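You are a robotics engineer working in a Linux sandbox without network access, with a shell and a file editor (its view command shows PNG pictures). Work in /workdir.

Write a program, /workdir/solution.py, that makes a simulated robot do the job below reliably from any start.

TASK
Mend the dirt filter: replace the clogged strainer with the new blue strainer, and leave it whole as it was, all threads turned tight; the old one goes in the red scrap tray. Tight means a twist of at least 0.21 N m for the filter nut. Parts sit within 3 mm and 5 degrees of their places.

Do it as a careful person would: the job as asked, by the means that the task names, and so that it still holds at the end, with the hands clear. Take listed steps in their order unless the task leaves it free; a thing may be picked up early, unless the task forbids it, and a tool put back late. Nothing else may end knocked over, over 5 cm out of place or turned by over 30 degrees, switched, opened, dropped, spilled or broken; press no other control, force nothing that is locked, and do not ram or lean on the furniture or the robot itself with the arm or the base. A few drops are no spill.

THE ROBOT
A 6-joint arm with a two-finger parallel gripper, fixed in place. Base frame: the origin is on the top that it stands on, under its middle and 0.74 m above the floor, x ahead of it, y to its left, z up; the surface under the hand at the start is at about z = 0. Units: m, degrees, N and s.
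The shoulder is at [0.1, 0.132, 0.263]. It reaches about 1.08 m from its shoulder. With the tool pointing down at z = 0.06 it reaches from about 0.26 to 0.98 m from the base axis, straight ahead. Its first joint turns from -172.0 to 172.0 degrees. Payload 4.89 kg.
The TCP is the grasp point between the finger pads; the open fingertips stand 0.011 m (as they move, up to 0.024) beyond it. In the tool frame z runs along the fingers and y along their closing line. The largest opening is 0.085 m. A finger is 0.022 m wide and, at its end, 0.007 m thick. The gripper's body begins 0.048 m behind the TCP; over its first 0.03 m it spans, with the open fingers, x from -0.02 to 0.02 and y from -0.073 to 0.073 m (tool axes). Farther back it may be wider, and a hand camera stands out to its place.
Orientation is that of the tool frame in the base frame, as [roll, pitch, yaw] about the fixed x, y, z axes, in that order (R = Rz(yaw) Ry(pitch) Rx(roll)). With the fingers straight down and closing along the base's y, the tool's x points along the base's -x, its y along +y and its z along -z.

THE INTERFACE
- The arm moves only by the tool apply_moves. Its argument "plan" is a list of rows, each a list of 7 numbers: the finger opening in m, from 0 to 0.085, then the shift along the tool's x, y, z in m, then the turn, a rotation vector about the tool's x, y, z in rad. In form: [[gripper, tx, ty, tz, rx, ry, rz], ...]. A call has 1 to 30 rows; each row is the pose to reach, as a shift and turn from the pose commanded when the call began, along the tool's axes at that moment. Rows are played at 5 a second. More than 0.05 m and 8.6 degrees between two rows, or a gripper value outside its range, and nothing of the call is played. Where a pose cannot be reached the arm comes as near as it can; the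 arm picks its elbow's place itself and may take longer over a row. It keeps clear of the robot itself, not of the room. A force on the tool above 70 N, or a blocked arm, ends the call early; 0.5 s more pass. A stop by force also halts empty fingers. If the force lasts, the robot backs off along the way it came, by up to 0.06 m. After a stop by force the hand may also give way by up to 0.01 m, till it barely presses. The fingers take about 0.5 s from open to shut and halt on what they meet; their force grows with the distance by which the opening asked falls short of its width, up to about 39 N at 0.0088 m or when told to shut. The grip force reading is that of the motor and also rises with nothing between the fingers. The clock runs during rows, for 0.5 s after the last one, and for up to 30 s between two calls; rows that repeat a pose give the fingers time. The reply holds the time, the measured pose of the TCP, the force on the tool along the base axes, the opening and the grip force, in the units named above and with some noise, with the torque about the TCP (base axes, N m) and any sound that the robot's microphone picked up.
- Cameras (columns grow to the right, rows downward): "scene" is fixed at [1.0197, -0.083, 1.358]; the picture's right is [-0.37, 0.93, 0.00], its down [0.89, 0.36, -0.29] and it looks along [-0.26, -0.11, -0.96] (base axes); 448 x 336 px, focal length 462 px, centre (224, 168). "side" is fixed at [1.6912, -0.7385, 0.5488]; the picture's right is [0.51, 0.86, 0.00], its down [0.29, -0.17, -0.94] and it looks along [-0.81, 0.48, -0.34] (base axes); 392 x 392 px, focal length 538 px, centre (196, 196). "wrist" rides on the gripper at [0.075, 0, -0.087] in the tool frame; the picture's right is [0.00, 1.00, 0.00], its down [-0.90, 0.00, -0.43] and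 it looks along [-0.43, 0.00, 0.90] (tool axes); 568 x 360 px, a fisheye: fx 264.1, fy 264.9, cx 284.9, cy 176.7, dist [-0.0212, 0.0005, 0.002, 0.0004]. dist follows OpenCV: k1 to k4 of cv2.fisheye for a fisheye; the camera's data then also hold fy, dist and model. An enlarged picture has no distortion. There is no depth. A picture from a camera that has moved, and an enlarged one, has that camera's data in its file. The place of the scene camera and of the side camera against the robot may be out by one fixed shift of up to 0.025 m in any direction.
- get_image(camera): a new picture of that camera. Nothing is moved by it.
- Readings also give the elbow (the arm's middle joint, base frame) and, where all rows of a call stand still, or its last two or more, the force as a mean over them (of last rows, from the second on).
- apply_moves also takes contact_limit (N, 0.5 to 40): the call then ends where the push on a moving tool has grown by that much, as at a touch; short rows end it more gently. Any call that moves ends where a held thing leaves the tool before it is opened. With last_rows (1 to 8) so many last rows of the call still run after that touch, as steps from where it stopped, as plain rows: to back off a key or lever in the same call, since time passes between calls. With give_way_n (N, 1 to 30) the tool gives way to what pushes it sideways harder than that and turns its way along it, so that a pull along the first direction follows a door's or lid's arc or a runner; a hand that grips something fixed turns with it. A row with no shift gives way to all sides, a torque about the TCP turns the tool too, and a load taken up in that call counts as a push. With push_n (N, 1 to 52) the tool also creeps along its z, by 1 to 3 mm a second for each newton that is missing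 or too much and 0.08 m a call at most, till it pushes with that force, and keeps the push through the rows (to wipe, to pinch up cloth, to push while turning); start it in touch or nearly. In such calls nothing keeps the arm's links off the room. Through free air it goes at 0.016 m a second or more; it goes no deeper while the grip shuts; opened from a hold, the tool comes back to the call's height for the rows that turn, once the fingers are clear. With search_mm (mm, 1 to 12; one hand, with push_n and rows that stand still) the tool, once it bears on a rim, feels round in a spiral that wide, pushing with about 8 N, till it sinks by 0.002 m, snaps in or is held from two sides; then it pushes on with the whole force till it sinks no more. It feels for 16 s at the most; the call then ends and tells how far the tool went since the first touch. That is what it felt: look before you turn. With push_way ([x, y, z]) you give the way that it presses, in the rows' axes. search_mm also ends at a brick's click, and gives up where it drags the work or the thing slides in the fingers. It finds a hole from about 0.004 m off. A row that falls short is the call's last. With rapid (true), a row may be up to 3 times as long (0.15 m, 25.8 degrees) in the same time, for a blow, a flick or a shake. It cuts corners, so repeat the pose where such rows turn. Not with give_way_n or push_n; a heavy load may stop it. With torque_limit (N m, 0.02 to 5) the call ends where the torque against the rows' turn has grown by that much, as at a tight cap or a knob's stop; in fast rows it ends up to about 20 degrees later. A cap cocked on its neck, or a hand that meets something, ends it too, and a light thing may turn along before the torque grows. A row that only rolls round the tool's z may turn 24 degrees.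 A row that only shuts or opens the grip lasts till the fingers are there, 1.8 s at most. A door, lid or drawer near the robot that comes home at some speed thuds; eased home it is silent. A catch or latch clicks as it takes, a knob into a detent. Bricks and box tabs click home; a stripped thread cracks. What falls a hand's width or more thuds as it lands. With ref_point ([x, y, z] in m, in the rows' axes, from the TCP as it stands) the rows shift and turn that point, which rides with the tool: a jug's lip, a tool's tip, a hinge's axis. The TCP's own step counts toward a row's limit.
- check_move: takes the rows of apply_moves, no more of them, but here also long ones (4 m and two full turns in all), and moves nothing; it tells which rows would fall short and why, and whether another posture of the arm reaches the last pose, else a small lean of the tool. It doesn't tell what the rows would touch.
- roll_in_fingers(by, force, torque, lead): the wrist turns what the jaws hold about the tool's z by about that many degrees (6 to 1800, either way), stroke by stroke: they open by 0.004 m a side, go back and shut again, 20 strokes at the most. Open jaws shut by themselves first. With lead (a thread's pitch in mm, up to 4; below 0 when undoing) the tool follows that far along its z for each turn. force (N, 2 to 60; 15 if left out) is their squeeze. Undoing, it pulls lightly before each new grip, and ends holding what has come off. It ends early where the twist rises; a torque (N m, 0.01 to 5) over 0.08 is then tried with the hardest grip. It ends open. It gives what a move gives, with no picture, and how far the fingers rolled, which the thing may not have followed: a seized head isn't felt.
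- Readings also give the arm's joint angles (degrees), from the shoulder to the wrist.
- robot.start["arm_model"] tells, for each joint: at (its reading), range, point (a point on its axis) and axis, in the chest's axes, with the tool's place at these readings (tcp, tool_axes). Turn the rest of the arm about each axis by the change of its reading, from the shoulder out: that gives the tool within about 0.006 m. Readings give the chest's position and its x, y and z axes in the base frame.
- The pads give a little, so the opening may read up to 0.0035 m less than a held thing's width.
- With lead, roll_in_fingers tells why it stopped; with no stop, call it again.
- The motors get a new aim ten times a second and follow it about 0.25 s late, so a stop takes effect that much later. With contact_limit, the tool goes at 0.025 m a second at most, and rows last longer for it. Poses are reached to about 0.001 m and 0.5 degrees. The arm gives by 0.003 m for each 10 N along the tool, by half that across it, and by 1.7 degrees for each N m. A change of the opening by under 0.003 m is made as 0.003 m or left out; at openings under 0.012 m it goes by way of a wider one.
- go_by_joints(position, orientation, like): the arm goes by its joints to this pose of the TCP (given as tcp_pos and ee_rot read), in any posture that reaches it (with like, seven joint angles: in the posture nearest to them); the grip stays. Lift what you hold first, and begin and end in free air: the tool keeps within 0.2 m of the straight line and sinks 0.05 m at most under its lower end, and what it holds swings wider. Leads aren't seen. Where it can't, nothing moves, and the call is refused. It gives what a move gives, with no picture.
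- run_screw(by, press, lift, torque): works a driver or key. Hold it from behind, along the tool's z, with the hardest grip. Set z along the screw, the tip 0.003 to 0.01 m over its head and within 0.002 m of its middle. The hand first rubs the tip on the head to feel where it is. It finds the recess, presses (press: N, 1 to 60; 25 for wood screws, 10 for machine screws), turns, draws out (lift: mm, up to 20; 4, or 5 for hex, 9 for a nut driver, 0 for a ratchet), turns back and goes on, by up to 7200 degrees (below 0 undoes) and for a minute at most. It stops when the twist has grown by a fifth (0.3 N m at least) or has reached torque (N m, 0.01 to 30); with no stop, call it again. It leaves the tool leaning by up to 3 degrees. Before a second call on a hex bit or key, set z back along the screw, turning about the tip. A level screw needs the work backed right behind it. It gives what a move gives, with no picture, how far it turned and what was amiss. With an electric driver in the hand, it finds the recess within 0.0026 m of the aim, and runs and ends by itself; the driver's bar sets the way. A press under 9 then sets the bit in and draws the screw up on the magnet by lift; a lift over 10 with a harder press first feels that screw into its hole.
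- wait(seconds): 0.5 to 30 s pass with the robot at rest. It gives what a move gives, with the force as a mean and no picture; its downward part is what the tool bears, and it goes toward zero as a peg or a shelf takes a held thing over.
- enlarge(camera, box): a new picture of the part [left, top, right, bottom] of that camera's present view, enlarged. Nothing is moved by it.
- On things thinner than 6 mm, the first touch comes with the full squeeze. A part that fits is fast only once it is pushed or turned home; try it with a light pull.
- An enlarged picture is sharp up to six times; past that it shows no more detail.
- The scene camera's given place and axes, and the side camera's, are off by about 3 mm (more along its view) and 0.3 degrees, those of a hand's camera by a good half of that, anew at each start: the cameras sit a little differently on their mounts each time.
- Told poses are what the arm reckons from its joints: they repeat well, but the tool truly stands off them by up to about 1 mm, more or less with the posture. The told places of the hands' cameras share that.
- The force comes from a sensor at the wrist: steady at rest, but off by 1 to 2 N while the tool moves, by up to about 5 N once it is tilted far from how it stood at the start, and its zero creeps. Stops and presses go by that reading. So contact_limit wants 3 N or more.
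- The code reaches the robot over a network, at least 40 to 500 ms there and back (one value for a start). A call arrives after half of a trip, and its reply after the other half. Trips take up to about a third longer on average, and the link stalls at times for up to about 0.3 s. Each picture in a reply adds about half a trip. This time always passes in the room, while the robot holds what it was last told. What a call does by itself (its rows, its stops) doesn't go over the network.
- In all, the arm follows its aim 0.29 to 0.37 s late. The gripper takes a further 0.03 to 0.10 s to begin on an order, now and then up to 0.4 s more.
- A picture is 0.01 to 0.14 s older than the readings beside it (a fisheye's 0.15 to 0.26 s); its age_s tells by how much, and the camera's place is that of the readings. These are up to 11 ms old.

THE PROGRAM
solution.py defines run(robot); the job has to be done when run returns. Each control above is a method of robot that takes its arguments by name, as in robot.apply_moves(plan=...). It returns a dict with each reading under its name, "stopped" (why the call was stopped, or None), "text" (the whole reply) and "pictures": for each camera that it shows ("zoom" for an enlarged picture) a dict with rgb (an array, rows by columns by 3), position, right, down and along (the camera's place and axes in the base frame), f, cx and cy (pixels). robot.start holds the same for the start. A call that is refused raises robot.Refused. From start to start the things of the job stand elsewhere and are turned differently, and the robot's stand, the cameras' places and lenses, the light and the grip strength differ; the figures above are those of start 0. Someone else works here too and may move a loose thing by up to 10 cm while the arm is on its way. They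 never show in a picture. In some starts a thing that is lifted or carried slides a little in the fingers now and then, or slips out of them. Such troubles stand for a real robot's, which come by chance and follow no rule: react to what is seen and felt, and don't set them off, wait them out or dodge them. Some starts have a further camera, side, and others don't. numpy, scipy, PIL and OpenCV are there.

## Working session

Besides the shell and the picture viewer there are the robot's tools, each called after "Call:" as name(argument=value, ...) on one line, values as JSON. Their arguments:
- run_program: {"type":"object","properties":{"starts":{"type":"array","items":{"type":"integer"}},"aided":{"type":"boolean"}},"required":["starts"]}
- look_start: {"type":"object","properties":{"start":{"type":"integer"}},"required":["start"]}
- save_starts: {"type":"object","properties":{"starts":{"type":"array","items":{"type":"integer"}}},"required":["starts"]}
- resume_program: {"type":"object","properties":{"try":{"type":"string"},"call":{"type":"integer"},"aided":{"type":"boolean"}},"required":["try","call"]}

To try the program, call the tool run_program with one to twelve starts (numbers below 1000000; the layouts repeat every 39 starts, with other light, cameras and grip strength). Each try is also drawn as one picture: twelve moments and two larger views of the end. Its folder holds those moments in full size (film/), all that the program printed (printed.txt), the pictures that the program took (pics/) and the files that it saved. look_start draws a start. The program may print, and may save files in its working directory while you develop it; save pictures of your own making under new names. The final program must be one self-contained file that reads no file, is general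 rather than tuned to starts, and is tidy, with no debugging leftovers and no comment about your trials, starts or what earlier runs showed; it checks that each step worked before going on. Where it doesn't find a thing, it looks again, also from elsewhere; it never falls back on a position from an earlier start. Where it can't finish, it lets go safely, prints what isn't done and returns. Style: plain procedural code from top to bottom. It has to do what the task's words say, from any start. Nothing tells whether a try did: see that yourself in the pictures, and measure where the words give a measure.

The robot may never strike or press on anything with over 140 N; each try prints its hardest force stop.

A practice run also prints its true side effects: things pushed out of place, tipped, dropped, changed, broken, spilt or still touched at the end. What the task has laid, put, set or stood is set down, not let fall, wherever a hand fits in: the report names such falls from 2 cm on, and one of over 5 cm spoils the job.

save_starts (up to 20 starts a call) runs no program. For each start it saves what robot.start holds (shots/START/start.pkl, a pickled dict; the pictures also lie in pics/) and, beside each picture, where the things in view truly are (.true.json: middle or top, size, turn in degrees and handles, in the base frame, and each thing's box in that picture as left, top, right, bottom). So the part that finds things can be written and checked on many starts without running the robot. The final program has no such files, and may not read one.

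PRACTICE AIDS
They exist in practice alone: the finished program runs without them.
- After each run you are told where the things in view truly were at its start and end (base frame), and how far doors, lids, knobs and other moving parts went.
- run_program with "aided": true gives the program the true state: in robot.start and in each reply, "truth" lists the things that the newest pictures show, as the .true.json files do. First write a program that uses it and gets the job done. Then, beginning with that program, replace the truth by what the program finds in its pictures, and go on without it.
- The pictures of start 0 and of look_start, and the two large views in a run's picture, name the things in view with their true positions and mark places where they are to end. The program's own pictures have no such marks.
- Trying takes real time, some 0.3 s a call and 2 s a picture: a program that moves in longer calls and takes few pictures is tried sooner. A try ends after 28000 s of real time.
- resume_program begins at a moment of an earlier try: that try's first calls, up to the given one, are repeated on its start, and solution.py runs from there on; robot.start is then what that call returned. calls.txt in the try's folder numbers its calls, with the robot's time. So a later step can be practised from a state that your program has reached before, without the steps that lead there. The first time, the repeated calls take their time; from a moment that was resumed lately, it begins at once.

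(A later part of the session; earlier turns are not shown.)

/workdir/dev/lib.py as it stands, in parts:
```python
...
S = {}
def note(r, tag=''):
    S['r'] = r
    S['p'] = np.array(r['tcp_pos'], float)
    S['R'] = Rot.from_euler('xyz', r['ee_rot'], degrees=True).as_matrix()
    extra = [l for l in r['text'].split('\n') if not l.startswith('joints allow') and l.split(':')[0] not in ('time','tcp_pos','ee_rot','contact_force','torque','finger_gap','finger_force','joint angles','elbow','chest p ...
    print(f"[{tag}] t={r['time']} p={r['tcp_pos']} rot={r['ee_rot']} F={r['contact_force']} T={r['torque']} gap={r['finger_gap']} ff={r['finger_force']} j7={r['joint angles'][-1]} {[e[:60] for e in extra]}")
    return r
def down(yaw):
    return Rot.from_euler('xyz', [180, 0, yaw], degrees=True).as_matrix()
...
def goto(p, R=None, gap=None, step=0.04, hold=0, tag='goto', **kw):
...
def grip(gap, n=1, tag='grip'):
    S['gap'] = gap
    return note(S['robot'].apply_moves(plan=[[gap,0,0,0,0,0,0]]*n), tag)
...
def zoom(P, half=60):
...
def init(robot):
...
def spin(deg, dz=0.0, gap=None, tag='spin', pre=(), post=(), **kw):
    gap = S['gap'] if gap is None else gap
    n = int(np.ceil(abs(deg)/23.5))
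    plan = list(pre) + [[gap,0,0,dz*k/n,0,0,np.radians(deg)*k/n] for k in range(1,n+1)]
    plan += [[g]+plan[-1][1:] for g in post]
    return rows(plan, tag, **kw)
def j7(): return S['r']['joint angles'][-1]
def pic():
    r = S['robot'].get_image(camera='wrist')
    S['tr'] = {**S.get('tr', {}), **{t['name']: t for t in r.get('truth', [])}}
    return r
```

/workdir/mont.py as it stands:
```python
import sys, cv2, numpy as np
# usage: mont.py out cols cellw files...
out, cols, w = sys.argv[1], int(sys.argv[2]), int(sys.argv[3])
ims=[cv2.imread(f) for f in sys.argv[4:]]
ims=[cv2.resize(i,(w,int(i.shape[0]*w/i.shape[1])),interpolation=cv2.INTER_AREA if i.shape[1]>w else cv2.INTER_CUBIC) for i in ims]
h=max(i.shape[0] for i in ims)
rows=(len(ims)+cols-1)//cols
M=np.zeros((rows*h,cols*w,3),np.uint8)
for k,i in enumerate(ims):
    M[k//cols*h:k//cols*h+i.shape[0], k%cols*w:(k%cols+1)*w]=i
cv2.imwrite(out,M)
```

```bash
cd /workdir; R=$(ls -d runs/* | tail -1); cut -c1-230 $R/printed.txt | grep -v "^\[goto" | grep -v "zoom \[\]"; python3 mont.py /tmp/a.png 6 300 $R/pics/*zoom.png
```

```text
[start] t=124.9 p=[0.6393, -0.1042, 0.1603] rot=[180.0, 0.1, 179.7] F=[0.5, 0.2, 0.1] T=[-0.01, 0.08, -0.03] gap=0.0505 ff=0.1 j7=-23.1 []
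[grip] t=128.0 p=[0.6391, -0.1046, 0.1183] rot=[180.0, 0.0, -179.8] F=[-0.6, 1.1, 3.3] T=[-0.03, 0.03, -0.01] gap=0.0353 ff=18.3 j7=-23.6 ['mean force: [-0.52, 0.52, 2.15]']
[lift] t=129.2 p=[0.6394, -0.1049, 0.1744] rot=[180.0, 0.0, -179.8] F=[0.0, 0.1, 0.0] T=[-0.02, 0.0, -0.02] gap=0.0353 ff=18.6 j7=-23.6 []
zoom [('blue strainer', [0.399, 0.005, 0.027], 137.0, 0), ('ring magnet', [0.639, -0.105, 0.154], 169.0, 0), ('filter bowl', [0.891, -0.195, 0.034], 169.0, 0), ('seal collar', [0.756, -0.228, 0.005], 170.0, 0), ('filter nut', [0.8
[touch] t=135.1 p=[0.8265, -0.2717, 0.0261] rot=[-180.0, -0.2, -179.8] F=[0.1, 0.6, 1.0] T=[-0.13, -0.05, 0.02] gap=0.0353 ff=18.3 j7=-29.2 ['stopped in row 5: the force on the tool changed by as much a']
[grip] t=136.3 p=[0.8261, -0.2707, 0.0261] rot=[-180.0, -0.2, -179.8] F=[0.4, 1.3, 0.3] T=[-0.17, 0.03, 0.0] gap=0.0495 ff=0.1 j7=-29.1 ['mean force: [0.04, 0.99, 0.46]']
zoom [('ring magnet', [0.826, -0.272, 0.006], 169.0, 0), ('long felt board', [0.645, -0.419, -0.176], 134.0, 0), ('side rail', [0.626, -0.438, -0.16], 134.0, 0)]
[grip] t=144.3 p=[0.6388, -0.1052, 0.0951] rot=[-179.7, 0.1, -179.8] F=[0.2, -0.3, 0.3] T=[0.04, 0.02, -0.02] gap=0.0353 ff=18.5 j7=-23.5 ['mean force: [0.13, -0.3, 0.44]']
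zoom [('clogged strainer', [0.64, -0.105, 0.174], 168.0, 0)]
[touch] t=152.0 p=[0.8478, -0.3983, 0.0528] rot=[179.8, 0.0, -179.8] F=[0.6, -0.2, -0.1] T=[-0.04, 0.04, 0.0] gap=0.0353 ff=18.1 j7=-35.8 ['stopped in row 4: the force on the tool changed by as much a']
[grip] t=153.2 p=[0.8477, -0.3983, 0.0528] rot=[179.8, 0.0, -179.8] F=[0.3, 0.0, -0.5] T=[0.0, 0.05, 0.0] gap=0.0505 ff=0.0 j7=-35.8 ['mean force: [0.4, 0.01, -0.4]']
zoom [('clogged strainer', [0.848, -0.398, 0.027], 168.0, 0)]
[grip] t=168.4 p=[0.3991, 0.0053, 0.0526] rot=[-179.9, -0.1, -179.7] F=[-0.3, 0.3, 0.1] T=[-0.05, -0.03, 0.0] gap=0.0347 ff=18.0 j7=-22.6 ['mean force: [-0.41, 0.47, 0.27]']
zoom [('blue strainer', [0.397, 0.005, 0.174], 136.0, 1)]
zoom [('blue strainer', [0.638, -0.105, 0.16], 136.0, 1)]
[fit] t=179.7 p=[0.6396, -0.1045, 0.0944] rot=[179.8, -0.2, -179.7] F=[-0.2, -0.1, 1.0] T=[0.02, -0.02, 0.02] gap=0.0347 ff=17.8 j7=-23.7 ['stopped in row 20: the force on the tool changed by as much ']
zoom [('blue strainer', [0.639, -0.104, 0.069], 136.0, 0)]
[grip] t=181.2 p=[0.6396, -0.1045, 0.0943] rot=[179.8, -0.2, -179.7] F=[-0.2, -0.1, 0.1] T=[0.03, -0.02, 0.02] gap=0.0521 ff=0.1 j7=-23.7 ['mean force: [-0.21, -0.02, 0.17]']
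[grip] t=189.6 p=[0.8259, -0.2704, 0.0251] rot=[-179.9, -0.1, 179.9] F=[-0.5, 0.0, 0.1] T=[0.06, -0.05, -0.01] gap=0.0353 ff=18.7 j7=-28.8 ['mean force: [-0.38, -0.22, 0.26]']
zoom [('ring magnet', [0.826, -0.271, 0.181], 168.0, 0)]
zoom [('ring magnet', [0.64, -0.105, 0.143], 168.0, 0)]
[fit] t=199.2 p=[0.6391, -0.1054, 0.117] rot=[-179.9, 0.0, 179.9] F=[-0.9, 0.2, 0.8] T=[0.02, -0.09, -0.01] gap=0.0333 ff=18.5 j7=-23.3 ['stopped in row 10: the force on the tool changed by as much ']
zoom [('blue strainer', [0.639, -0.104, 0.069], 134.0, 0), ('ring magnet', [0.64, -0.105, 0.098], 157.0, 0)]
[grip] t=200.6 p=[0.6391, -0.1054, 0.117] rot=[-179.9, 0.0, 179.9] F=[-0.3, -0.1, 0.3] T=[0.04, -0.05, 0.0] gap=0.0502 ff=0.1 j7=-23.3 ['mean force: [-0.35, 0.2, 0.45]']
[grip] t=208.7 p=[0.8911, -0.1946, 0.0636] rot=[180.0, 0.1, 179.9] F=[-0.3, -0.1, 0.1] T=[0.03, -0.03, 0.02] gap=0.0541 ff=19.0 j7=-22.1 ['mean force: [-0.25, 0.02, 0.39]']
zoom [('filter bowl', [0.892, -0.195, 0.186], 169.0, 0)]
zoom [('filter bowl', [0.64, -0.105, 0.17], 169.0, 0)]
[fit] t=220.0 p=[0.6389, -0.1053, 0.1095] rot=[179.8, 0.3, 179.9] F=[-0.4, -0.3, 0.7] T=[0.05, -0.17, -0.02] gap=0.0541 ff=18.7 j7=-23.5 ['stopped in row 20: the force on the tool changed by as much ']
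zoom [('filter bowl', [0.639, -0.105, 0.08], 169.0, 0)]
[grip] t=221.5 p=[0.6389, -0.1052, 0.1094] rot=[180.0, -0.2, 179.9] F=[-0.5, -0.2, 0.0] T=[0.06, -0.06, -0.04] gap=0.0752 ff=0.0 j7=-23.3 ['mean force: [-0.52, -0.06, -0.21]']
[grip] t=229.5 p=[0.756, -0.2274, 0.0266] rot=[-179.9, 0.1, -179.7] F=[0.1, -0.2, -0.2] T=[0.03, 0.01, -0.01] gap=0.0244 ff=18.0 j7=-29.0 ['mean force: [0.12, -0.16, 0.07]']
zoom [('seal collar', [0.756, -0.228, 0.168], 169.0, 0)]
zoom [('seal collar', [0.64, -0.105, 0.14], 169.0, 0)]
[fit] t=237.8 p=[0.6396, -0.105, 0.146] rot=[-179.9, 0.0, 179.8] F=[-0.4, -0.7, -0.4] T=[0.09, -0.05, 0.01] gap=0.0244 ff=17.6 j7=-23.2 ['stopped in row 6: the force on the tool changed by as much a']
zoom [('seal collar', [0.64, -0.105, 0.124], 168.0, 2)]
[grip] t=239.2 p=[0.6397, -0.105, 0.1461] rot=[-179.9, 0.0, 179.8] F=[-0.5, -0.7, -0.3] T=[0.1, -0.07, 0.0] gap=0.0409 ff=0.1 j7=-23.2 ['mean force: [-0.38, -0.62, -0.2]']
zoom [('seal collar', [0.639, -0.105, 0.119], 164.0, 0)]
[grip] t=247.1 p=[0.8154, -0.1439, 0.0246] rot=[179.9, 0.2, -179.7] F=[-0.4, 0.3, 0.6] T=[-0.02, -0.05, 0.0] gap=0.0297 ff=17.7 j7=-21.2 ['mean force: [-0.69, 0.22, 0.65]']
zoom [('filter nut', [0.815, -0.145, 0.173], 67.0, 0)]
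[spin] t=253.3 p=[0.6389, -0.1053, 0.1894] rot=[-179.9, 0.0, -44.0] F=[-0.4, -0.4, -0.8] T=[0.1, -0.05, 0.01] gap=0.0297 ff=18.5 j7=-159.5 []
zoom [('filter nut', [0.64, -0.105, 0.145], -157.0, 0)]
[nut touch] t=257.1 p=[0.6389, -0.1049, 0.1551] rot=[-179.9, 0.1, -44.1] F=[-0.7, 0.3, -0.2] T=[-0.01, 0.01, 0.0] gap=0.0297 ff=18.4 j7=-159.4 ['stopped in row 4: the force on the tool changed by as much a']
zoom [('filter nut', [0.639, -0.105, 0.138], -157.0, 0)]
[do] t=261.4 p=[0.639, -0.105, 0.154] rot=[-179.9, 0.1, -3.8] F=[-0.8, 0.8, 2.8] T=[-0.09, 0.06, 0.02] gap=0.0297 ff=18.1 j7=160.3 ['mean force: [-0.73, 0.65, 2.66]']
zoom [('filter nut', [0.639, -0.105, 0.137], -117.0, 0)]
[open] t=263.1 p=[0.639, -0.105, 0.154] rot=[-179.9, 0.1, -3.8] F=[0.4, 0.8, 0.5] T=[-0.11, 0.08, -0.03] gap=0.0419 ff=0.0 j7=160.3 []
[back] t=266.7 p=[0.6391, -0.1049, 0.1539] rot=[179.9, 0.2, -43.8] F=[-0.1, -0.1, -0.4] T=[0.01, 0.0, 0.0] gap=0.0419 ff=0.0 j7=-159.7 []
[grip] t=268.2 p=[0.6391, -0.1049, 0.1541] rot=[179.9, 0.2, -43.8] F=[-0.5, 0.6, -0.2] T=[-0.06, -0.06, -0.03] gap=0.0304 ff=17.8 j7=-159.6 ['mean force: [-0.46, 0.32, -0.09]']
[do] t=272.2 p=[0.6391, -0.1052, 0.1531] rot=[179.9, 0.0, -3.8] F=[-1.0, -0.6, 3.8] T=[0.1, -0.03, 0.02] gap=0.0297 ff=18.0 j7=160.4 ['mean force: [-0.9, -0.33, 3.34]']
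zoom [('filter nut', [0.639, -0.105, 0.136], -71.0, 0)]
[open] t=273.9 p=[0.6391, -0.1051, 0.153] rot=[179.9, 0.0, -3.3] F=[-0.8, -0.5, 0.2] T=[0.07, -0.09, -0.01] gap=0.0419 ff=0.0 j7=159.9 []
[back] t=277.5 p=[0.6393, -0.105, 0.1529] rot=[-179.9, -0.1, -43.6] F=[-0.1, 0.3, -0.7] T=[-0.03, 0.0, 0.0] gap=0.0419 ff=0.0 j7=-159.9 []
[grip] t=279.0 p=[0.6392, -0.1051, 0.1531] rot=[-180.0, -0.1, -43.5] F=[0.0, 0.1, 0.1] T=[-0.01, 0.03, -0.02] gap=0.0297 ff=18.3 j7=-159.9 ['mean force: [-0.19, 0.07, -0.07]']
[do] t=283.4 p=[0.639, -0.1052, 0.152] rot=[-179.9, -0.1, -3.9] F=[-0.5, 0.4, 2.4] T=[-0.01, 0.03, 0.0] gap=0.0297 ff=18.1 j7=160.4 ['mean force: [-0.48, 0.24, 2.48]']
zoom [('filter nut', [0.639, -0.105, 0.135], -26.0, 0)]
[open] t=285.1 p=[0.6389, -0.1052, 0.1525] rot=[-179.9, -0.1, -3.6] F=[-0.1, 0.6, -0.1] T=[-0.1, 0.01, -0.02] gap=0.0419 ff=0.0 j7=160.2 []
[back] t=288.8 p=[0.6391, -0.105, 0.1522] rot=[-179.9, -0.1, -43.5] F=[-0.3, 0.4, 0.5] T=[-0.05, -0.03, -0.02] gap=0.0419 ff=0.1 j7=-159.9 []
[grip] t=290.2 p=[0.639, -0.1052, 0.1523] rot=[-179.8, -0.2, -43.5] F=[-0.7, -0.2, 0.7] T=[0.04, -0.09, 0.0] gap=0.0297 ff=18.2 j7=-160.0 ['mean force: [-0.43, 0.02, 0.54]']
[do] t=294.3 p=[0.639, -0.1051, 0.1511] rot=[-179.9, 0.1, -3.7] F=[-0.6, 0.6, 4.0] T=[-0.09, 0.01, 0.03] gap=0.0297 ff=18.4 j7=160.2 ['mean force: [-0.84, 0.33, 3.35]']
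zoom [('filter nut', [0.639, -0.105, 0.134], 19.0, 0)]
[open] t=295.9 p=[0.6391, -0.1051, 0.1511] rot=[-179.9, 0.1, -3.7] F=[0.1, 0.3, 1.1] T=[-0.04, 0.01, -0.01] gap=0.0419 ff=0.0 j7=160.2 []
[back] t=299.6 p=[0.6392, -0.105, 0.151] rot=[179.9, 0.1, -43.4] F=[-0.4, -0.4, 0.0] T=[0.08, -0.04, 0.02] gap=0.0419 ff=0.1 j7=-160.0 []
[grip] t=301.0 p=[0.6392, -0.1051, 0.1511] rot=[179.9, 0.1, -43.4] F=[0.1, 0.0, 0.1] T=[0.03, 0.03, 0.01] gap=0.0297 ff=18.0 j7=-160.1 ['mean force: [-0.27, -0.19, 0.34]']
[do] t=305.0 p=[0.6394, -0.105, 0.1498] rot=[179.9, 0.1, -3.6] F=[-0.8, -0.3, 3.1] T=[0.08, 0.0, 0.04] gap=0.0297 ff=18.2 j7=160.2 ['mean force: [-0.87, -0.29, 3.15]']
zoom [('filter nut', [0.639, -0.105, 0.133], 64.0, 0)]
[open] t=306.9 p=[0.6394, -0.105, 0.1497] rot=[179.9, 0.1, -3.1] F=[-0.5, -0.5, 0.4] T=[0.09, -0.06, 0.0] gap=0.0419 ff=0.1 j7=159.7 []
[back] t=310.6 p=[0.6395, -0.1049, 0.1497] rot=[-179.9, 0.1, -43.5] F=[-1.1, -0.2, -0.6] T=[0.04, -0.13, -0.01] gap=0.0419 ff=0.1 j7=-160.0 []
[grip] t=312.0 p=[0.6394, -0.1051, 0.1499] rot=[-179.9, 0.1, -43.4] F=[-0.6, 0.3, -0.2] T=[-0.05, -0.06, -0.01] gap=0.0297 ff=18.3 j7=-160.1 ['mean force: [-1.01, -0.26, -0.29]']
[do] t=316.0 p=[0.6392, -0.1052, 0.1488] rot=[-179.9, 0.1, -3.8] F=[-0.7, -0.1, 3.0] T=[0.03, 0.04, 0.03] gap=0.0297 ff=18.0 j7=160.3 ['mean force: [-0.76, -0.18, 2.81]']
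zoom [('filter nut', [0.639, -0.105, 0.132], 109.0, 0)]
[open] t=317.6 p=[0.6393, -0.1052, 0.1488] rot=[-179.9, 0.1, -3.3] F=[0.0, 0.1, -0.1] T=[-0.01, 0.0, 0.01] gap=0.0419 ff=0.0 j7=159.8 []
[back] t=321.3 p=[0.6394, -0.1051, 0.1486] rot=[179.9, 0.2, -43.9] F=[-0.1, 0.1, 0.5] T=[-0.01, -0.02, 0.0] gap=0.0419 ff=0.0 j7=-159.5 []
```

View /tmp/a.png

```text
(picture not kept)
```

```bash
cd /workdir
cat > dev/e6.py <<'EOF'
def run(robot):
    init(robot)
    tr = {t['name']: t for t in robot.start['truth']}
    c = np.array(tr['filter nut']['centre'][:2]); az = np.degrees(np.arctan2(c[1], c[0]))
    goto([*S['p'][:2], 0.38]); goto([*c, 0.38], down(180+az-10)); pic(); robot.get_image(camera='scene')
    goto([*c, 0.26]); zoom([*c,0.139], 47)
    goto([*c, 0.175], gap=0.07); zoom([*c,0.139], 47)
    for a in (-110, 70, 160):
        spin(a-j7()); zoom([*c,0.139], 47)
    goto([*c, 0.148], gap=0.05, step=0.02)
    grip(0.0)
    def steps(sign, n, deg):
        out = []
        for k in range(n):
            r = robot.apply_moves(plan=[[0,0,0,sign*0.00125*deg/360,0,0,float(np.radians(sign*deg))]])
            out.append((r['joint angles'][-1], r['torque'][2]))
            if abs(r['torque'][2]) > 0.75 or r['stopped']: break
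        note(r, 'steps'); print(out); zoom([*c,0.139], 60)
    steps(-1, 6, 1.0)
    steps(-1, 8, 10)
    spin(-90, dz=-0.0003)
    spin(170, dz=0.0006, torque_limit=0.12)
    grip(0.045); spin(-60-j7()); grip(0.0)
    steps(1, 25, 6)
    print(S['r']['text'])
    grip(0.05)
EOF
cat dev/lib.py dev/e6.py > solution.py
```

```text
(no output)
```

Call:
run_program(starts=[1,7,10,16], aided=true)

```text
start 1: the program ran to its end; ended at 86 s after 65 calls; force stops 0; side effects: none; picture: runs/009_start1/film.png
truly, at the start (base frame, m): filter head middle [0.607, -0.089, 0.066], turned 133.0 degrees; blue strainer middle [0.368, 0.099, 0.027], turned 144.0 degrees; filter bowl middle [0.607, -0.089, 0.08], turned 133.0 degrees; seal collar middle [0.607, -0.089, 0.118], turned 133.0 degrees; filter nut middle [0.607, -0.089, 0.131], turned 133.0 degrees; scrap top [0.892, -0.277, 0.004], turned 141.0 degrees; dirt filter leaflet middle [0.34, -0.204, 0.133], turned 155.0 degrees; spares tray middle [0.368, 0.099, 0.007], turned 144.0 degrees
truly, at the end (base frame, m): filter head middle [0.607, -0.089, 0.066], turned 133.0 degrees; blue strainer middle [0.368, 0.099, 0.027], turned 144.0 degrees; filter bowl middle [0.607, -0.089, 0.08], turned 133.0 degrees; seal collar middle [0.607, -0.089, 0.118], turned 132.0 degrees; filter nut middle [0.607, -0.089, 0.131], turned 109.0 degrees; scrap top [0.892, -0.277, 0.004], turned 141.0 degrees; dirt filter leaflet middle [0.34, -0.204, 0.133], turned 155.0 degrees; spares tray middle [0.368, 0.099, 0.007], turned 144.0 degrees; red scrap tray middle [0.892, -0.277, 0.015], turned 141.0 degrees
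 ff=40.7 j7=154.2 []
[(159.5, -0.15), (158.3, -0.07), (157.4, -0.09), (156.4, 0.02), (155.4, -0.07), (154.2, -0.02)]
zoom [('filter nut', [0.607, -0.089, 0.131], 138.0, 0)]
[steps] t=38.9 p=[0.6074, -0.0892, 0.1483] rot=[179.9, 0.1, 82.6] F=[3.4, -0.2, -0.4] T=[0.01, -0.02, -0.02] gap=0.0321 ff=40.7 j7=74.2 []
[(144.2, -0.01), (134.4, -0.01), (124.2, -0.03), (114.1, -0.01), (104.1, -0.02), (94.1, -0.02), (84.4, -0.02), (74.2, -0.02)]
zoom [('seal collar', [0.607, -0.089, 0.119], 133.0, 0), ('filter nut', [0.607, -0.089, 0.131], -142.0, 0)]
[spin] t=41.2 p=[0.6077, -0.089, 0.1486] rot=[179.9, 0.2, 172.4] F=[3.4, 0.0, -0.4] T=[0.02, -0.03, -0.01] gap=0.0321 ff=40.6 j7=-15.6 []
[spin] t=43.9 p=[0.6072, -0.089, 0.148] rot=[179.9, 0.1, 2.9] F=[-0.5, -0.3, 0.0] T=[0.06, -0.15, 0.14] gap=0.0321 ff=40.1 j7=153.9 []
[grip] t=46.2 p=[0.6072, -0.0889, 0.1479] rot=[179.9, 0.1, 2.8] F=[-0.8, -0.5, -0.6] T=[0.07, -0.11, 0.0] gap=0.0444 ff=0.2 j7=154.0 ['mean force: [-0.7, -0.89, -1.26]']
[spin] t=49.3 p=[0.6072, -0.0893, 0.1483] rot=[-180.0, 0.0, -143.4] F=[-0.2, 0.0, 0.2] T=[-0.02, 0.0, 0.02] gap=0.0447 ff=0.1 j7=-59.9 []
[grip] t=51.4 p=[0.6072, -0.0892, 0.1484] rot=[179.9, 0.0, -143.5] F=[-1.0, 0.0, 0.0] T=[0.0, -0.12, 0.0] gap=0.0312 ff=40.6 j7=-59.8 ['mean force: [-0.53, -0.09, 0.34]']
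[steps] t=83.3 p=[0.6073, -0.0898, 0.148] rot=[179.9, -0.1, 67.1] F=[-0.4, -0.7, -0.1] T=[0.18, 0.16, 0.25] gap=0.0315 ff=40.9 j7=89.6 []
[(-53.9, -0.06), (-48.3, 0.15), (-42.3, 0.24), (-36.5, 0.38), (-31.1, 0.52), (-25.2, 0.67), (-19.3, 0.65), (-13.2, 0.58), (-7.0, 0.49), (-0.5, 0.33), (5.5, 0.22), (11.8, 0.06), (18.3, -0.15), (23.2, 0.39), (29.3, 0.6), (34.9, 0.57), (41.2, 0.43), (47.2, 0.31), (53.8, 0.11), (60.2, 0.03), (66.3, -0.13), (71.1, 0.64), (76.9, 0.61), (82.8, 0.54), (89.6, 0.25)]
zoom [('seal collar', [0.607, -0.089, 0.118], 132.0, 0), ('filter nut', [0.607, -0.089, 0.131], 109.0, 0)]
time: 83.3
tcp_pos: [0.6073, -0.0898, 0.148]
ee_rot: [179.9, -0.1, 67.1]
contact_force: [-0.4, -0.7, -0.1]
torque: [0.18, 0.16, 0.25]
finger_gap: 0.0315
finger_force: 40.9
joint angles: [-23.3, 21.1, 0.0, 112.4, 133.6, 89.9, 89.6]
elbow: [0.2031, -0.0542, 0.6599]
joints allow a turn about the tool's z of: [80.0, -260.0]
chest position: [0.0, 0.0001, 0.2631]
chest axes: [[1.0, 0.0, 0.0], [0.0, 1.0, 0.0], [0.0, 0.0, 1.0]]
[grip] t=86.2 p=[0.6076, -0.0898, 0.1489] rot=[179.9, -0.1, 66.9] F=[-0.1, -0.6, -0.1] T=[0.09, -0.01, 0.01] gap=0.0504 ff=0.1 j7=89.7 ['mean force: [-0.28, -0.34, -0.62]']

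start 7: the program ran to its end; ended at 46 s after 46 calls; force stops 0; side effects: none; picture: runs/009_start7/film.png
truly, at the start (base frame, m): filter head middle [0.002, 0.544, 0.066], turned -116.0 degrees; blue strainer middle [-0.064, 0.334, 0.027], turned -115.0 degrees; filter bowl middle [0.002, 0.544, 0.08], turned -116.0 degrees; seal collar middle [0.002, 0.544, 0.118], turned -116.0 degrees; filter nut middle [0.002, 0.544, 0.131], turned -116.0 degrees; scrap top [0.275, 0.864, 0.004], turned -128.0 degrees; dirt filter leaflet middle [0.226, 0.379, 0.133], turned -128.0 degrees
truly, at the end (base frame, m): filter head middle [0.002, 0.544, 0.066], turned -116.0 degrees; blue strainer middle [-0.064, 0.334, 0.027], turned -115.0 degrees; filter bowl middle [0.002, 0.544, 0.08], turned -116.0 degrees; seal collar middle [0.002, 0.544, 0.118], turned -116.0 degrees; filter nut middle [0.002, 0.544, 0.131], turned -138.0 degrees; scrap top [0.275, 0.864, 0.004], turned -128.0 degrees; spares tray middle [-0.064, 0.334, 0.007], turned -115.0 degrees; dirt filter leaflet middle [0.226, 0.379, 0.133], turned -128.0 degrees; red scrap tray middle [0.275, 0.864, 0.015], turned -128.0 degrees
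0504 ff=0.2 j7=160.1 []
[grip] t=16.6 p=[0.0015, 0.5444, 0.1484] rot=[180.0, 0.0, 101.8] F=[0.4, 1.2, 0.5] T=[-0.09, 0.22, -0.1] gap=0.0315 ff=39.6 j7=160.2 ['mean force: [-0.23, 0.02, 0.93]']
[steps] t=22.0 p=[0.0014, 0.5444, 0.1483] rot=[-179.9, 0.0, 107.8] F=[-0.2, -0.8, 0.4] T=[0.18, -0.23, -0.06] gap=0.0315 ff=39.9 j7=154.1 []
[(159.4, -0.02), (158.1, -0.06), (157.2, 0.0), (156.3, -0.09), (155.2, -0.09), (154.1, -0.06)]
zoom [('filter nut', [0.002, 0.544, 0.131], -110.0, 0)]
[steps] t=29.7 p=[0.0009, 0.5434, 0.1485] rot=[-180.0, -0.2, -172.0] F=[-1.0, -5.2, 1.1] T=[0.06, 0.08, -0.04] gap=0.0315 ff=39.6 j7=73.9 []
[(144.0, -0.03), (133.9, -0.03), (124.0, -0.03), (113.9, -0.03), (103.9, -0.02), (94.0, -0.04), (83.8, -0.03), (73.9, -0.04)]
zoom [('seal collar', [0.002, 0.544, 0.119], -116.0, 0), ('filter nut', [0.002, 0.544, 0.131], -30.0, 0)]
[spin] t=31.4 p=[0.0016, 0.5427, 0.1488] rot=[180.0, -0.3, -81.9] F=[-0.7, -7.1, 2.2] T=[-0.11, -0.22, -0.03] gap=0.0315 ff=39.2 j7=-16.1 []
[spin] t=33.7 p=[0.0014, 0.5443, 0.1482] rot=[-180.0, -0.3, 108.1] F=[-2.6, -1.8, 0.0] T=[0.03, -0.08, 0.1] gap=0.0315 ff=39.4 j7=153.8 []
[grip] t=34.8 p=[0.0014, 0.5443, 0.1482] rot=[-180.0, -0.3, 108.1] F=[0.0, -0.4, -0.2] T=[0.05, -0.02, 0.0] gap=0.0451 ff=0.1 j7=153.8 ['mean force: [-0.62, -0.57, 0.05]']
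[spin] t=37.5 p=[0.0017, 0.5444, 0.148] rot=[179.7, 0.3, -38.0] F=[-0.5, -0.1, 0.1] T=[0.03, -0.08, 0.01] gap=0.0451 ff=0.1 j7=-60.2 []
[grip] t=39.2 p=[0.0013, 0.5439, 0.1482] rot=[179.7, 0.1, -38.1] F=[-3.4, -0.3, -0.4] T=[-0.05, 0.19, -0.01] gap=0.0297 ff=39.4 j7=-60.0 ['mean force: [-2.09, -1.08, 0.76]']
[steps] t=44.5 p=[0.0014, 0.5442, 0.1481] rot=[179.8, 0.4, -72.7] F=[0.5, 0.3, 0.2] T=[-0.02, -0.21, 0.76] gap=0.0301 ff=40.0 j7=-25.5 []
[(-54.2, 0.11), (-48.4, 0.22), (-42.6, 0.31), (-36.9, 0.47), (-31.1, 0.64), (-25.5, 0.76)]
zoom [('filter nut', [0.002, 0.544, 0.131], -138.0, 0)]
time: 44.5
tcp_pos: [0.0014, 0.5442, 0.1481]
ee_rot: [179.8, 0.4, -72.7]
contact_force: [0.5, 0.3, 0.2]
torque: [-0.02, -0.21, 0.76]
finger_gap: 0.0301
finger_force: 40.0
joint angles: [81.8, 20.2, 0.0, 113.7, 134.2, 89.7, -25.5]
elbow: [0.0741, 0.1471, 0.6619]
joints allow a turn about the tool's z of: [200.0, -150.0]
chest position: [-0.0002, 0.0001, 0.2629]
chest axes: [[1.0, 0.0, 0.0], [0.0, 1.0, 0.0], [0.0, 0.0, 1.0]]
[grip] t=45.9 p=[0.0015, 0.5442, 0.148] rot=[179.8, 0.3, -74.0] F=[0.1, -0.2, -0.1] T=[0.03, 0.03, 0.01] gap=0.0497 ff=0.0 j7=-24.2 ['mean force: [0.08, -0.02, 0.03]']

start 10: the program ran to its end; ended at 68 s after 65 calls; force stops 0; side effects: none; picture: runs/009_start10/film.png
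truly, at the start (base frame, m): filter head middle [0.617, -0.056, 0.066], turned 159.0 degrees; blue strainer middle [0.394, 0.077, 0.027], turned 134.0 degrees; filter bowl middle [0.617, -0.056, 0.08], turned 159.0 degrees; seal collar middle [0.617, -0.056, 0.118], turned 159.0 degrees; filter nut middle [0.617, -0.056, 0.131], turned 159.0 degrees; scrap top [0.897, -0.268, 0.004], turned 141.0 degrees; dirt filter leaflet middle [0.327, -0.205, 0.133], turned 132.0 degrees; spares tray middle [0.394, 0.077, 0.007], turned 134.0 degrees
truly, at the end (base frame, m): filter head middle [0.617, -0.056, 0.066], turned 159.0 degrees; blue strainer middle [0.394, 0.077, 0.027], turned 134.0 degrees; filter bowl middle [0.617, -0.056, 0.08], turned 159.0 degrees; seal collar middle [0.617, -0.056, 0.118], turned 159.0 degrees; filter nut middle [0.617, -0.056, 0.131], turned 135.0 degrees; scrap top [0.897, -0.268, 0.004], turned 141.0 degrees; spares tray middle [0.394, 0.077, 0.007], turned 134.0 degrees; dirt filter leaflet middle [0.327, -0.205, 0.133], turned 132.0 degrees; red scrap tray middle [0.897, -0.268, 0.015], turned 141.0 degrees
j7=154.2 []
[(159.5, -0.05), (158.6, -0.11), (157.1, -0.03), (156.1, -0.12), (155.2, -0.06), (154.2, -0.08)]
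zoom [('filter nut', [0.617, -0.056, 0.131], 164.0, 0)]
[steps] t=28.8 p=[0.6163, -0.0564, 0.1485] rot=[179.9, 0.0, 86.2] F=[-2.4, -2.1, 0.0] T=[-0.12, 0.03, -0.03] gap=0.0297 ff=32.9 j7=74.1 []
[(144.5, -0.05), (134.4, -0.04), (124.3, -0.04), (114.1, -0.03), (104.4, -0.03), (94.4, -0.03), (84.3, -0.04), (74.1, -0.03)]
zoom [('seal collar', [0.617, -0.056, 0.119], 159.0, 0), ('filter nut', [0.617, -0.056, 0.131], -116.0, 0)]
[spin] t=30.5 p=[0.6165, -0.0564, 0.1489] rot=[179.8, 0.0, 176.3] F=[-0.2, 0.1, 0.1] T=[-0.02, -0.03, -0.03] gap=0.0297 ff=32.8 j7=-16.0 []
[spin] t=33.7 p=[0.6163, -0.0564, 0.1482] rot=[179.9, 0.0, 6.1] F=[-0.6, -0.4, -0.3] T=[-0.15, -0.18, 0.03] gap=0.0297 ff=32.6 j7=154.3 ['stopped in row 8: the torque grew by the amount asked; the c']
[grip] t=34.9 p=[0.6163, -0.0564, 0.1481] rot=[179.9, 0.0, 6.1] F=[-0.5, -0.2, -0.5] T=[0.01, -0.06, 0.0] gap=0.0455 ff=0.0 j7=154.3 ['mean force: [-0.24, -0.08, -0.3]']
[spin] t=37.7 p=[0.6163, -0.0562, 0.1479] rot=[-180.0, 0.1, -139.3] F=[0.0, 0.4, 0.4] T=[-0.05, 0.01, 0.01] gap=0.0455 ff=0.1 j7=-60.4 []
[grip] t=39.6 p=[0.6164, -0.0564, 0.1481] rot=[-179.9, 0.1, -139.2] F=[0.2, 0.4, -0.2] T=[-0.14, -0.07, 0.04] gap=0.0314 ff=32.6 j7=-60.4 ['mean force: [0.26, 0.01, 0.26]']
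[steps] t=66.3 p=[0.6165, -0.0562, 0.1484] rot=[-179.9, -0.1, 70.4] F=[0.5, -0.5, 0.1] T=[0.07, 0.06, -0.08] gap=0.03 ff=32.7 j7=89.9 []
[(-54.7, 0.23), (-49.1, 0.36), (-43.2, 0.49), (-37.0, 0.43), (-30.8, 0.31), (-24.7, 0.2), (-18.4, 0.1), (-12.1, -0.07), (-7.3, 0.55), (-1.5, 0.68), (4.7, 0.65), (10.8, 0.53), (17.0, 0.28), (23.1, 0.35), (29.4, 0.23), (35.4, 0.12), (41.8, -0.01), (46.8, 0.4), (52.4, 0.64), (59.2, 0.27), (64.7, 0.42), (71.3, 0.3), (77.1, 0.2), (83.4, 0.07), (89.9, -0.08)]
zoom [('filter nut', [0.617, -0.056, 0.131], 135.0, 0)]
time: 66.3
tcp_pos: [0.6165, -0.0562, 0.1484]
ee_rot: [-179.9, -0.1, 70.4]
contact_force: [0.5, -0.5, 0.1]
torque: [0.07, 0.06, -0.08]
finger_gap: 0.03
finger_force: 32.7
joint angles: [-19.7, 21.6, 0.0, 111.4, 132.9, 89.9, 89.9]
elbow: [0.2101, -0.046, 0.658]
joints allow a turn about the tool's z of: [80.0, -260.0]
chest position: [-0.0, -0.0001, 0.2628]
chest axes: [[1.0, 0.0, 0.0], [0.0, 1.0, 0.0], [0.0, 0.0, 1.0]]
[grip] t=67.7 p=[0.6165, -0.0562, 0.1484] rot=[-179.9, -0.1, 70.9] F=[0.4, -0.3, 0.0] T=[0.04, 0.06, 0.0] gap=0.0502 ff=0.1 j7=89.4 ['mean force: [0.24, -0.43, -0.1]']

start 16: the program ran to its end; ended at 82 s after 65 calls; force stops 0; side effects: none; picture: runs/009_start16/film.png
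truly, at the start (base frame, m): filter head middle [0.363, -0.474, 0.066], turned 91.0 degrees; blue strainer middle [0.259, -0.233, 0.027], turned 80.0 degrees; filter bowl middle [0.363, -0.474, 0.08], turned 91.0 degrees; seal collar middle [0.363, -0.474, 0.118], turned 91.0 degrees; filter nut middle [0.363, -0.474, 0.131], turned 91.0 degrees; scrap top [0.293, -0.853, 0.004], turned 88.0 degrees; dirt filter leaflet middle [0.001, -0.516, 0.133], turned 100.0 degrees; spares tray middle [0.259, -0.233, 0.007], turned 80.0 degrees
truly, at the end (base frame, m): filter head middle [0.363, -0.474, 0.066], turned 91.0 degrees; blue strainer middle [0.259, -0.233, 0.027], turned 80.0 degrees; filter bowl middle [0.363, -0.474, 0.08], turned 91.0 degrees; seal collar middle [0.363, -0.474, 0.118], turned 91.0 degrees; filter nut middle [0.363, -0.474, 0.131], turned 66.0 degrees; scrap top [0.293, -0.853, 0.004], turned 88.0 degrees; spares tray middle [0.259, -0.233, 0.007], turned 80.0 degrees; dirt filter leaflet middle [0.001, -0.516, 0.133], turned 100.0 degrees; red scrap tray middle [0.293, -0.853, 0.015], turned 88.0 degrees
79.8, 0.2, -45.4] F=[0.2, 0.6, 1.7] T=[0.15, -0.03, -0.05] gap=0.0317 ff=36.4 j7=154.1 []
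[(159.2, -0.12), (158.3, -0.05), (157.2, -0.09), (156.3, -0.09), (155.1, -0.06), (154.1, -0.05)]
zoom [('filter nut', [0.363, -0.474, 0.131], 98.0, 0)]
[steps] t=37.3 p=[0.3631, -0.4747, 0.1483] rot=[-179.9, 0.0, 34.6] F=[0.5, 0.2, 0.7] T=[-0.14, 0.04, -0.03] gap=0.0317 ff=36.5 j7=74.2 []
[(144.2, -0.02), (134.1, -0.02), (124.2, -0.04), (114.0, -0.04), (104.2, -0.03), (94.0, -0.02), (84.0, -0.05), (74.2, -0.03)]
zoom [('seal collar', [0.363, -0.474, 0.119], 91.0, 0), ('filter nut', [0.363, -0.474, 0.131], 178.0, 0)]
[spin] t=39.5 p=[0.3638, -0.4748, 0.1485] rot=[179.9, -0.1, 124.8] F=[3.4, -2.4, 0.8] T=[-0.16, 0.19, -0.04] gap=0.0317 ff=36.0 j7=-15.9 []
[spin] t=42.2 p=[0.3629, -0.4738, 0.148] rot=[-179.7, 0.0, -45.2] F=[0.5, 1.4, 0.3] T=[-0.13, 0.0, 0.11] gap=0.0314 ff=36.2 j7=153.9 []
[grip] t=43.5 p=[0.3629, -0.4738, 0.1479] rot=[-179.7, 0.0, -45.2] F=[0.1, 0.7, 0.4] T=[-0.12, 0.01, 0.01] gap=0.0452 ff=0.1 j7=153.9 ['mean force: [0.19, 0.76, 0.42]']
[spin] t=46.5 p=[0.3629, -0.4741, 0.148] rot=[179.6, -0.1, 168.8] F=[0.2, 0.8, 0.2] T=[-0.11, 0.06, -0.01] gap=0.0452 ff=0.1 j7=-60.0 []
[grip] t=48.6 p=[0.3629, -0.4743, 0.1482] rot=[179.7, -0.2, 168.8] F=[0.9, 1.7, 2.1] T=[-0.11, 0.3, 0.04] gap=0.0297 ff=36.5 j7=-60.0 ['mean force: [0.39, 0.33, 0.94]']
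[steps] t=79.0 p=[0.3627, -0.4746, 0.1481] rot=[-179.9, -0.4, 19.2] F=[0.2, 0.5, 0.2] T=[-0.07, 0.1, 0.25] gap=0.0317 ff=36.7 j7=89.4 []
[(-54.1, 0.1), (-48.4, 0.19), (-42.8, 0.38), (-36.9, 0.53), (-31.1, 0.67), (-25.3, 0.71), (-18.9, 0.59), (-12.8, 0.46), (-6.5, 0.36), (-0.5, 0.2), (5.9, 0.09), (12.2, -0.07), (17.4, 0.33), (22.7, 0.69), (29.3, 0.54), (35.4, 0.42), (41.5, 0.3), (47.6, 0.18), (53.9, 0.05), (60.1, -0.28), (64.8, 0.61), (70.6, 0.6), (76.9, 0.52), (83.1, 0.4), (89.4, 0.25)]
zoom [('filter nut', [0.363, -0.474, 0.131], 66.0, 0)]
time: 79.0
tcp_pos: [0.3627, -0.4746, 0.1481]
ee_rot: [-179.9, -0.4, 19.2]
contact_force: [0.2, 0.5, 0.2]
torque: [-0.07, 0.1, 0.25]
finger_gap: 0.0317
finger_force: 36.7
joint angles: [-71.4, 22.0, 0.0, 110.8, 132.7, 89.6, 89.4]
elbow: [0.117, -0.1491, 0.657]
joints allow a turn about the tool's z of: [80.0, -260.0]
chest position: [-0.0, 0.0001, 0.2631]
chest axes: [[1.0, 0.0, 0.0], [0.0, 1.0, 0.0], [0.0, 0.0, 1.0]]
[grip] t=81.8 p=[0.3627, -0.4745, 0.1481] rot=[180.0, -0.4, 18.5] F=[0.7, 0.3, -0.1] T=[-0.05, 0.12, 0.01] gap=0.0508 ff=0.0 j7=90.1 ['mean force: [0.49, 0.38, -0.4]']
```

```bash
cd /workdir; ls runs
```

```text
002_start0
004_start0
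005_start0
006_start0
007_start0
008_start0
009_start1
009_start10
009_start16
009_start7
```

```bash
cd /workdir
python3 mont.py /tmp/a.png 4 450 $(for s in 1 7 10 16; do ls runs/009_start$s/pics/*wrist.png | tail -1; done) $(for s in 1 7 10 16; do ls runs/009_start$s/pics/*scene.png | tail -1; done); python3 mont.py /tmp/b.png 5 260 $(for s in 1 7 10 16; do ls runs/009_start$s/pics/*zoom.png | head -5; done)
```

```text
(no output)
```

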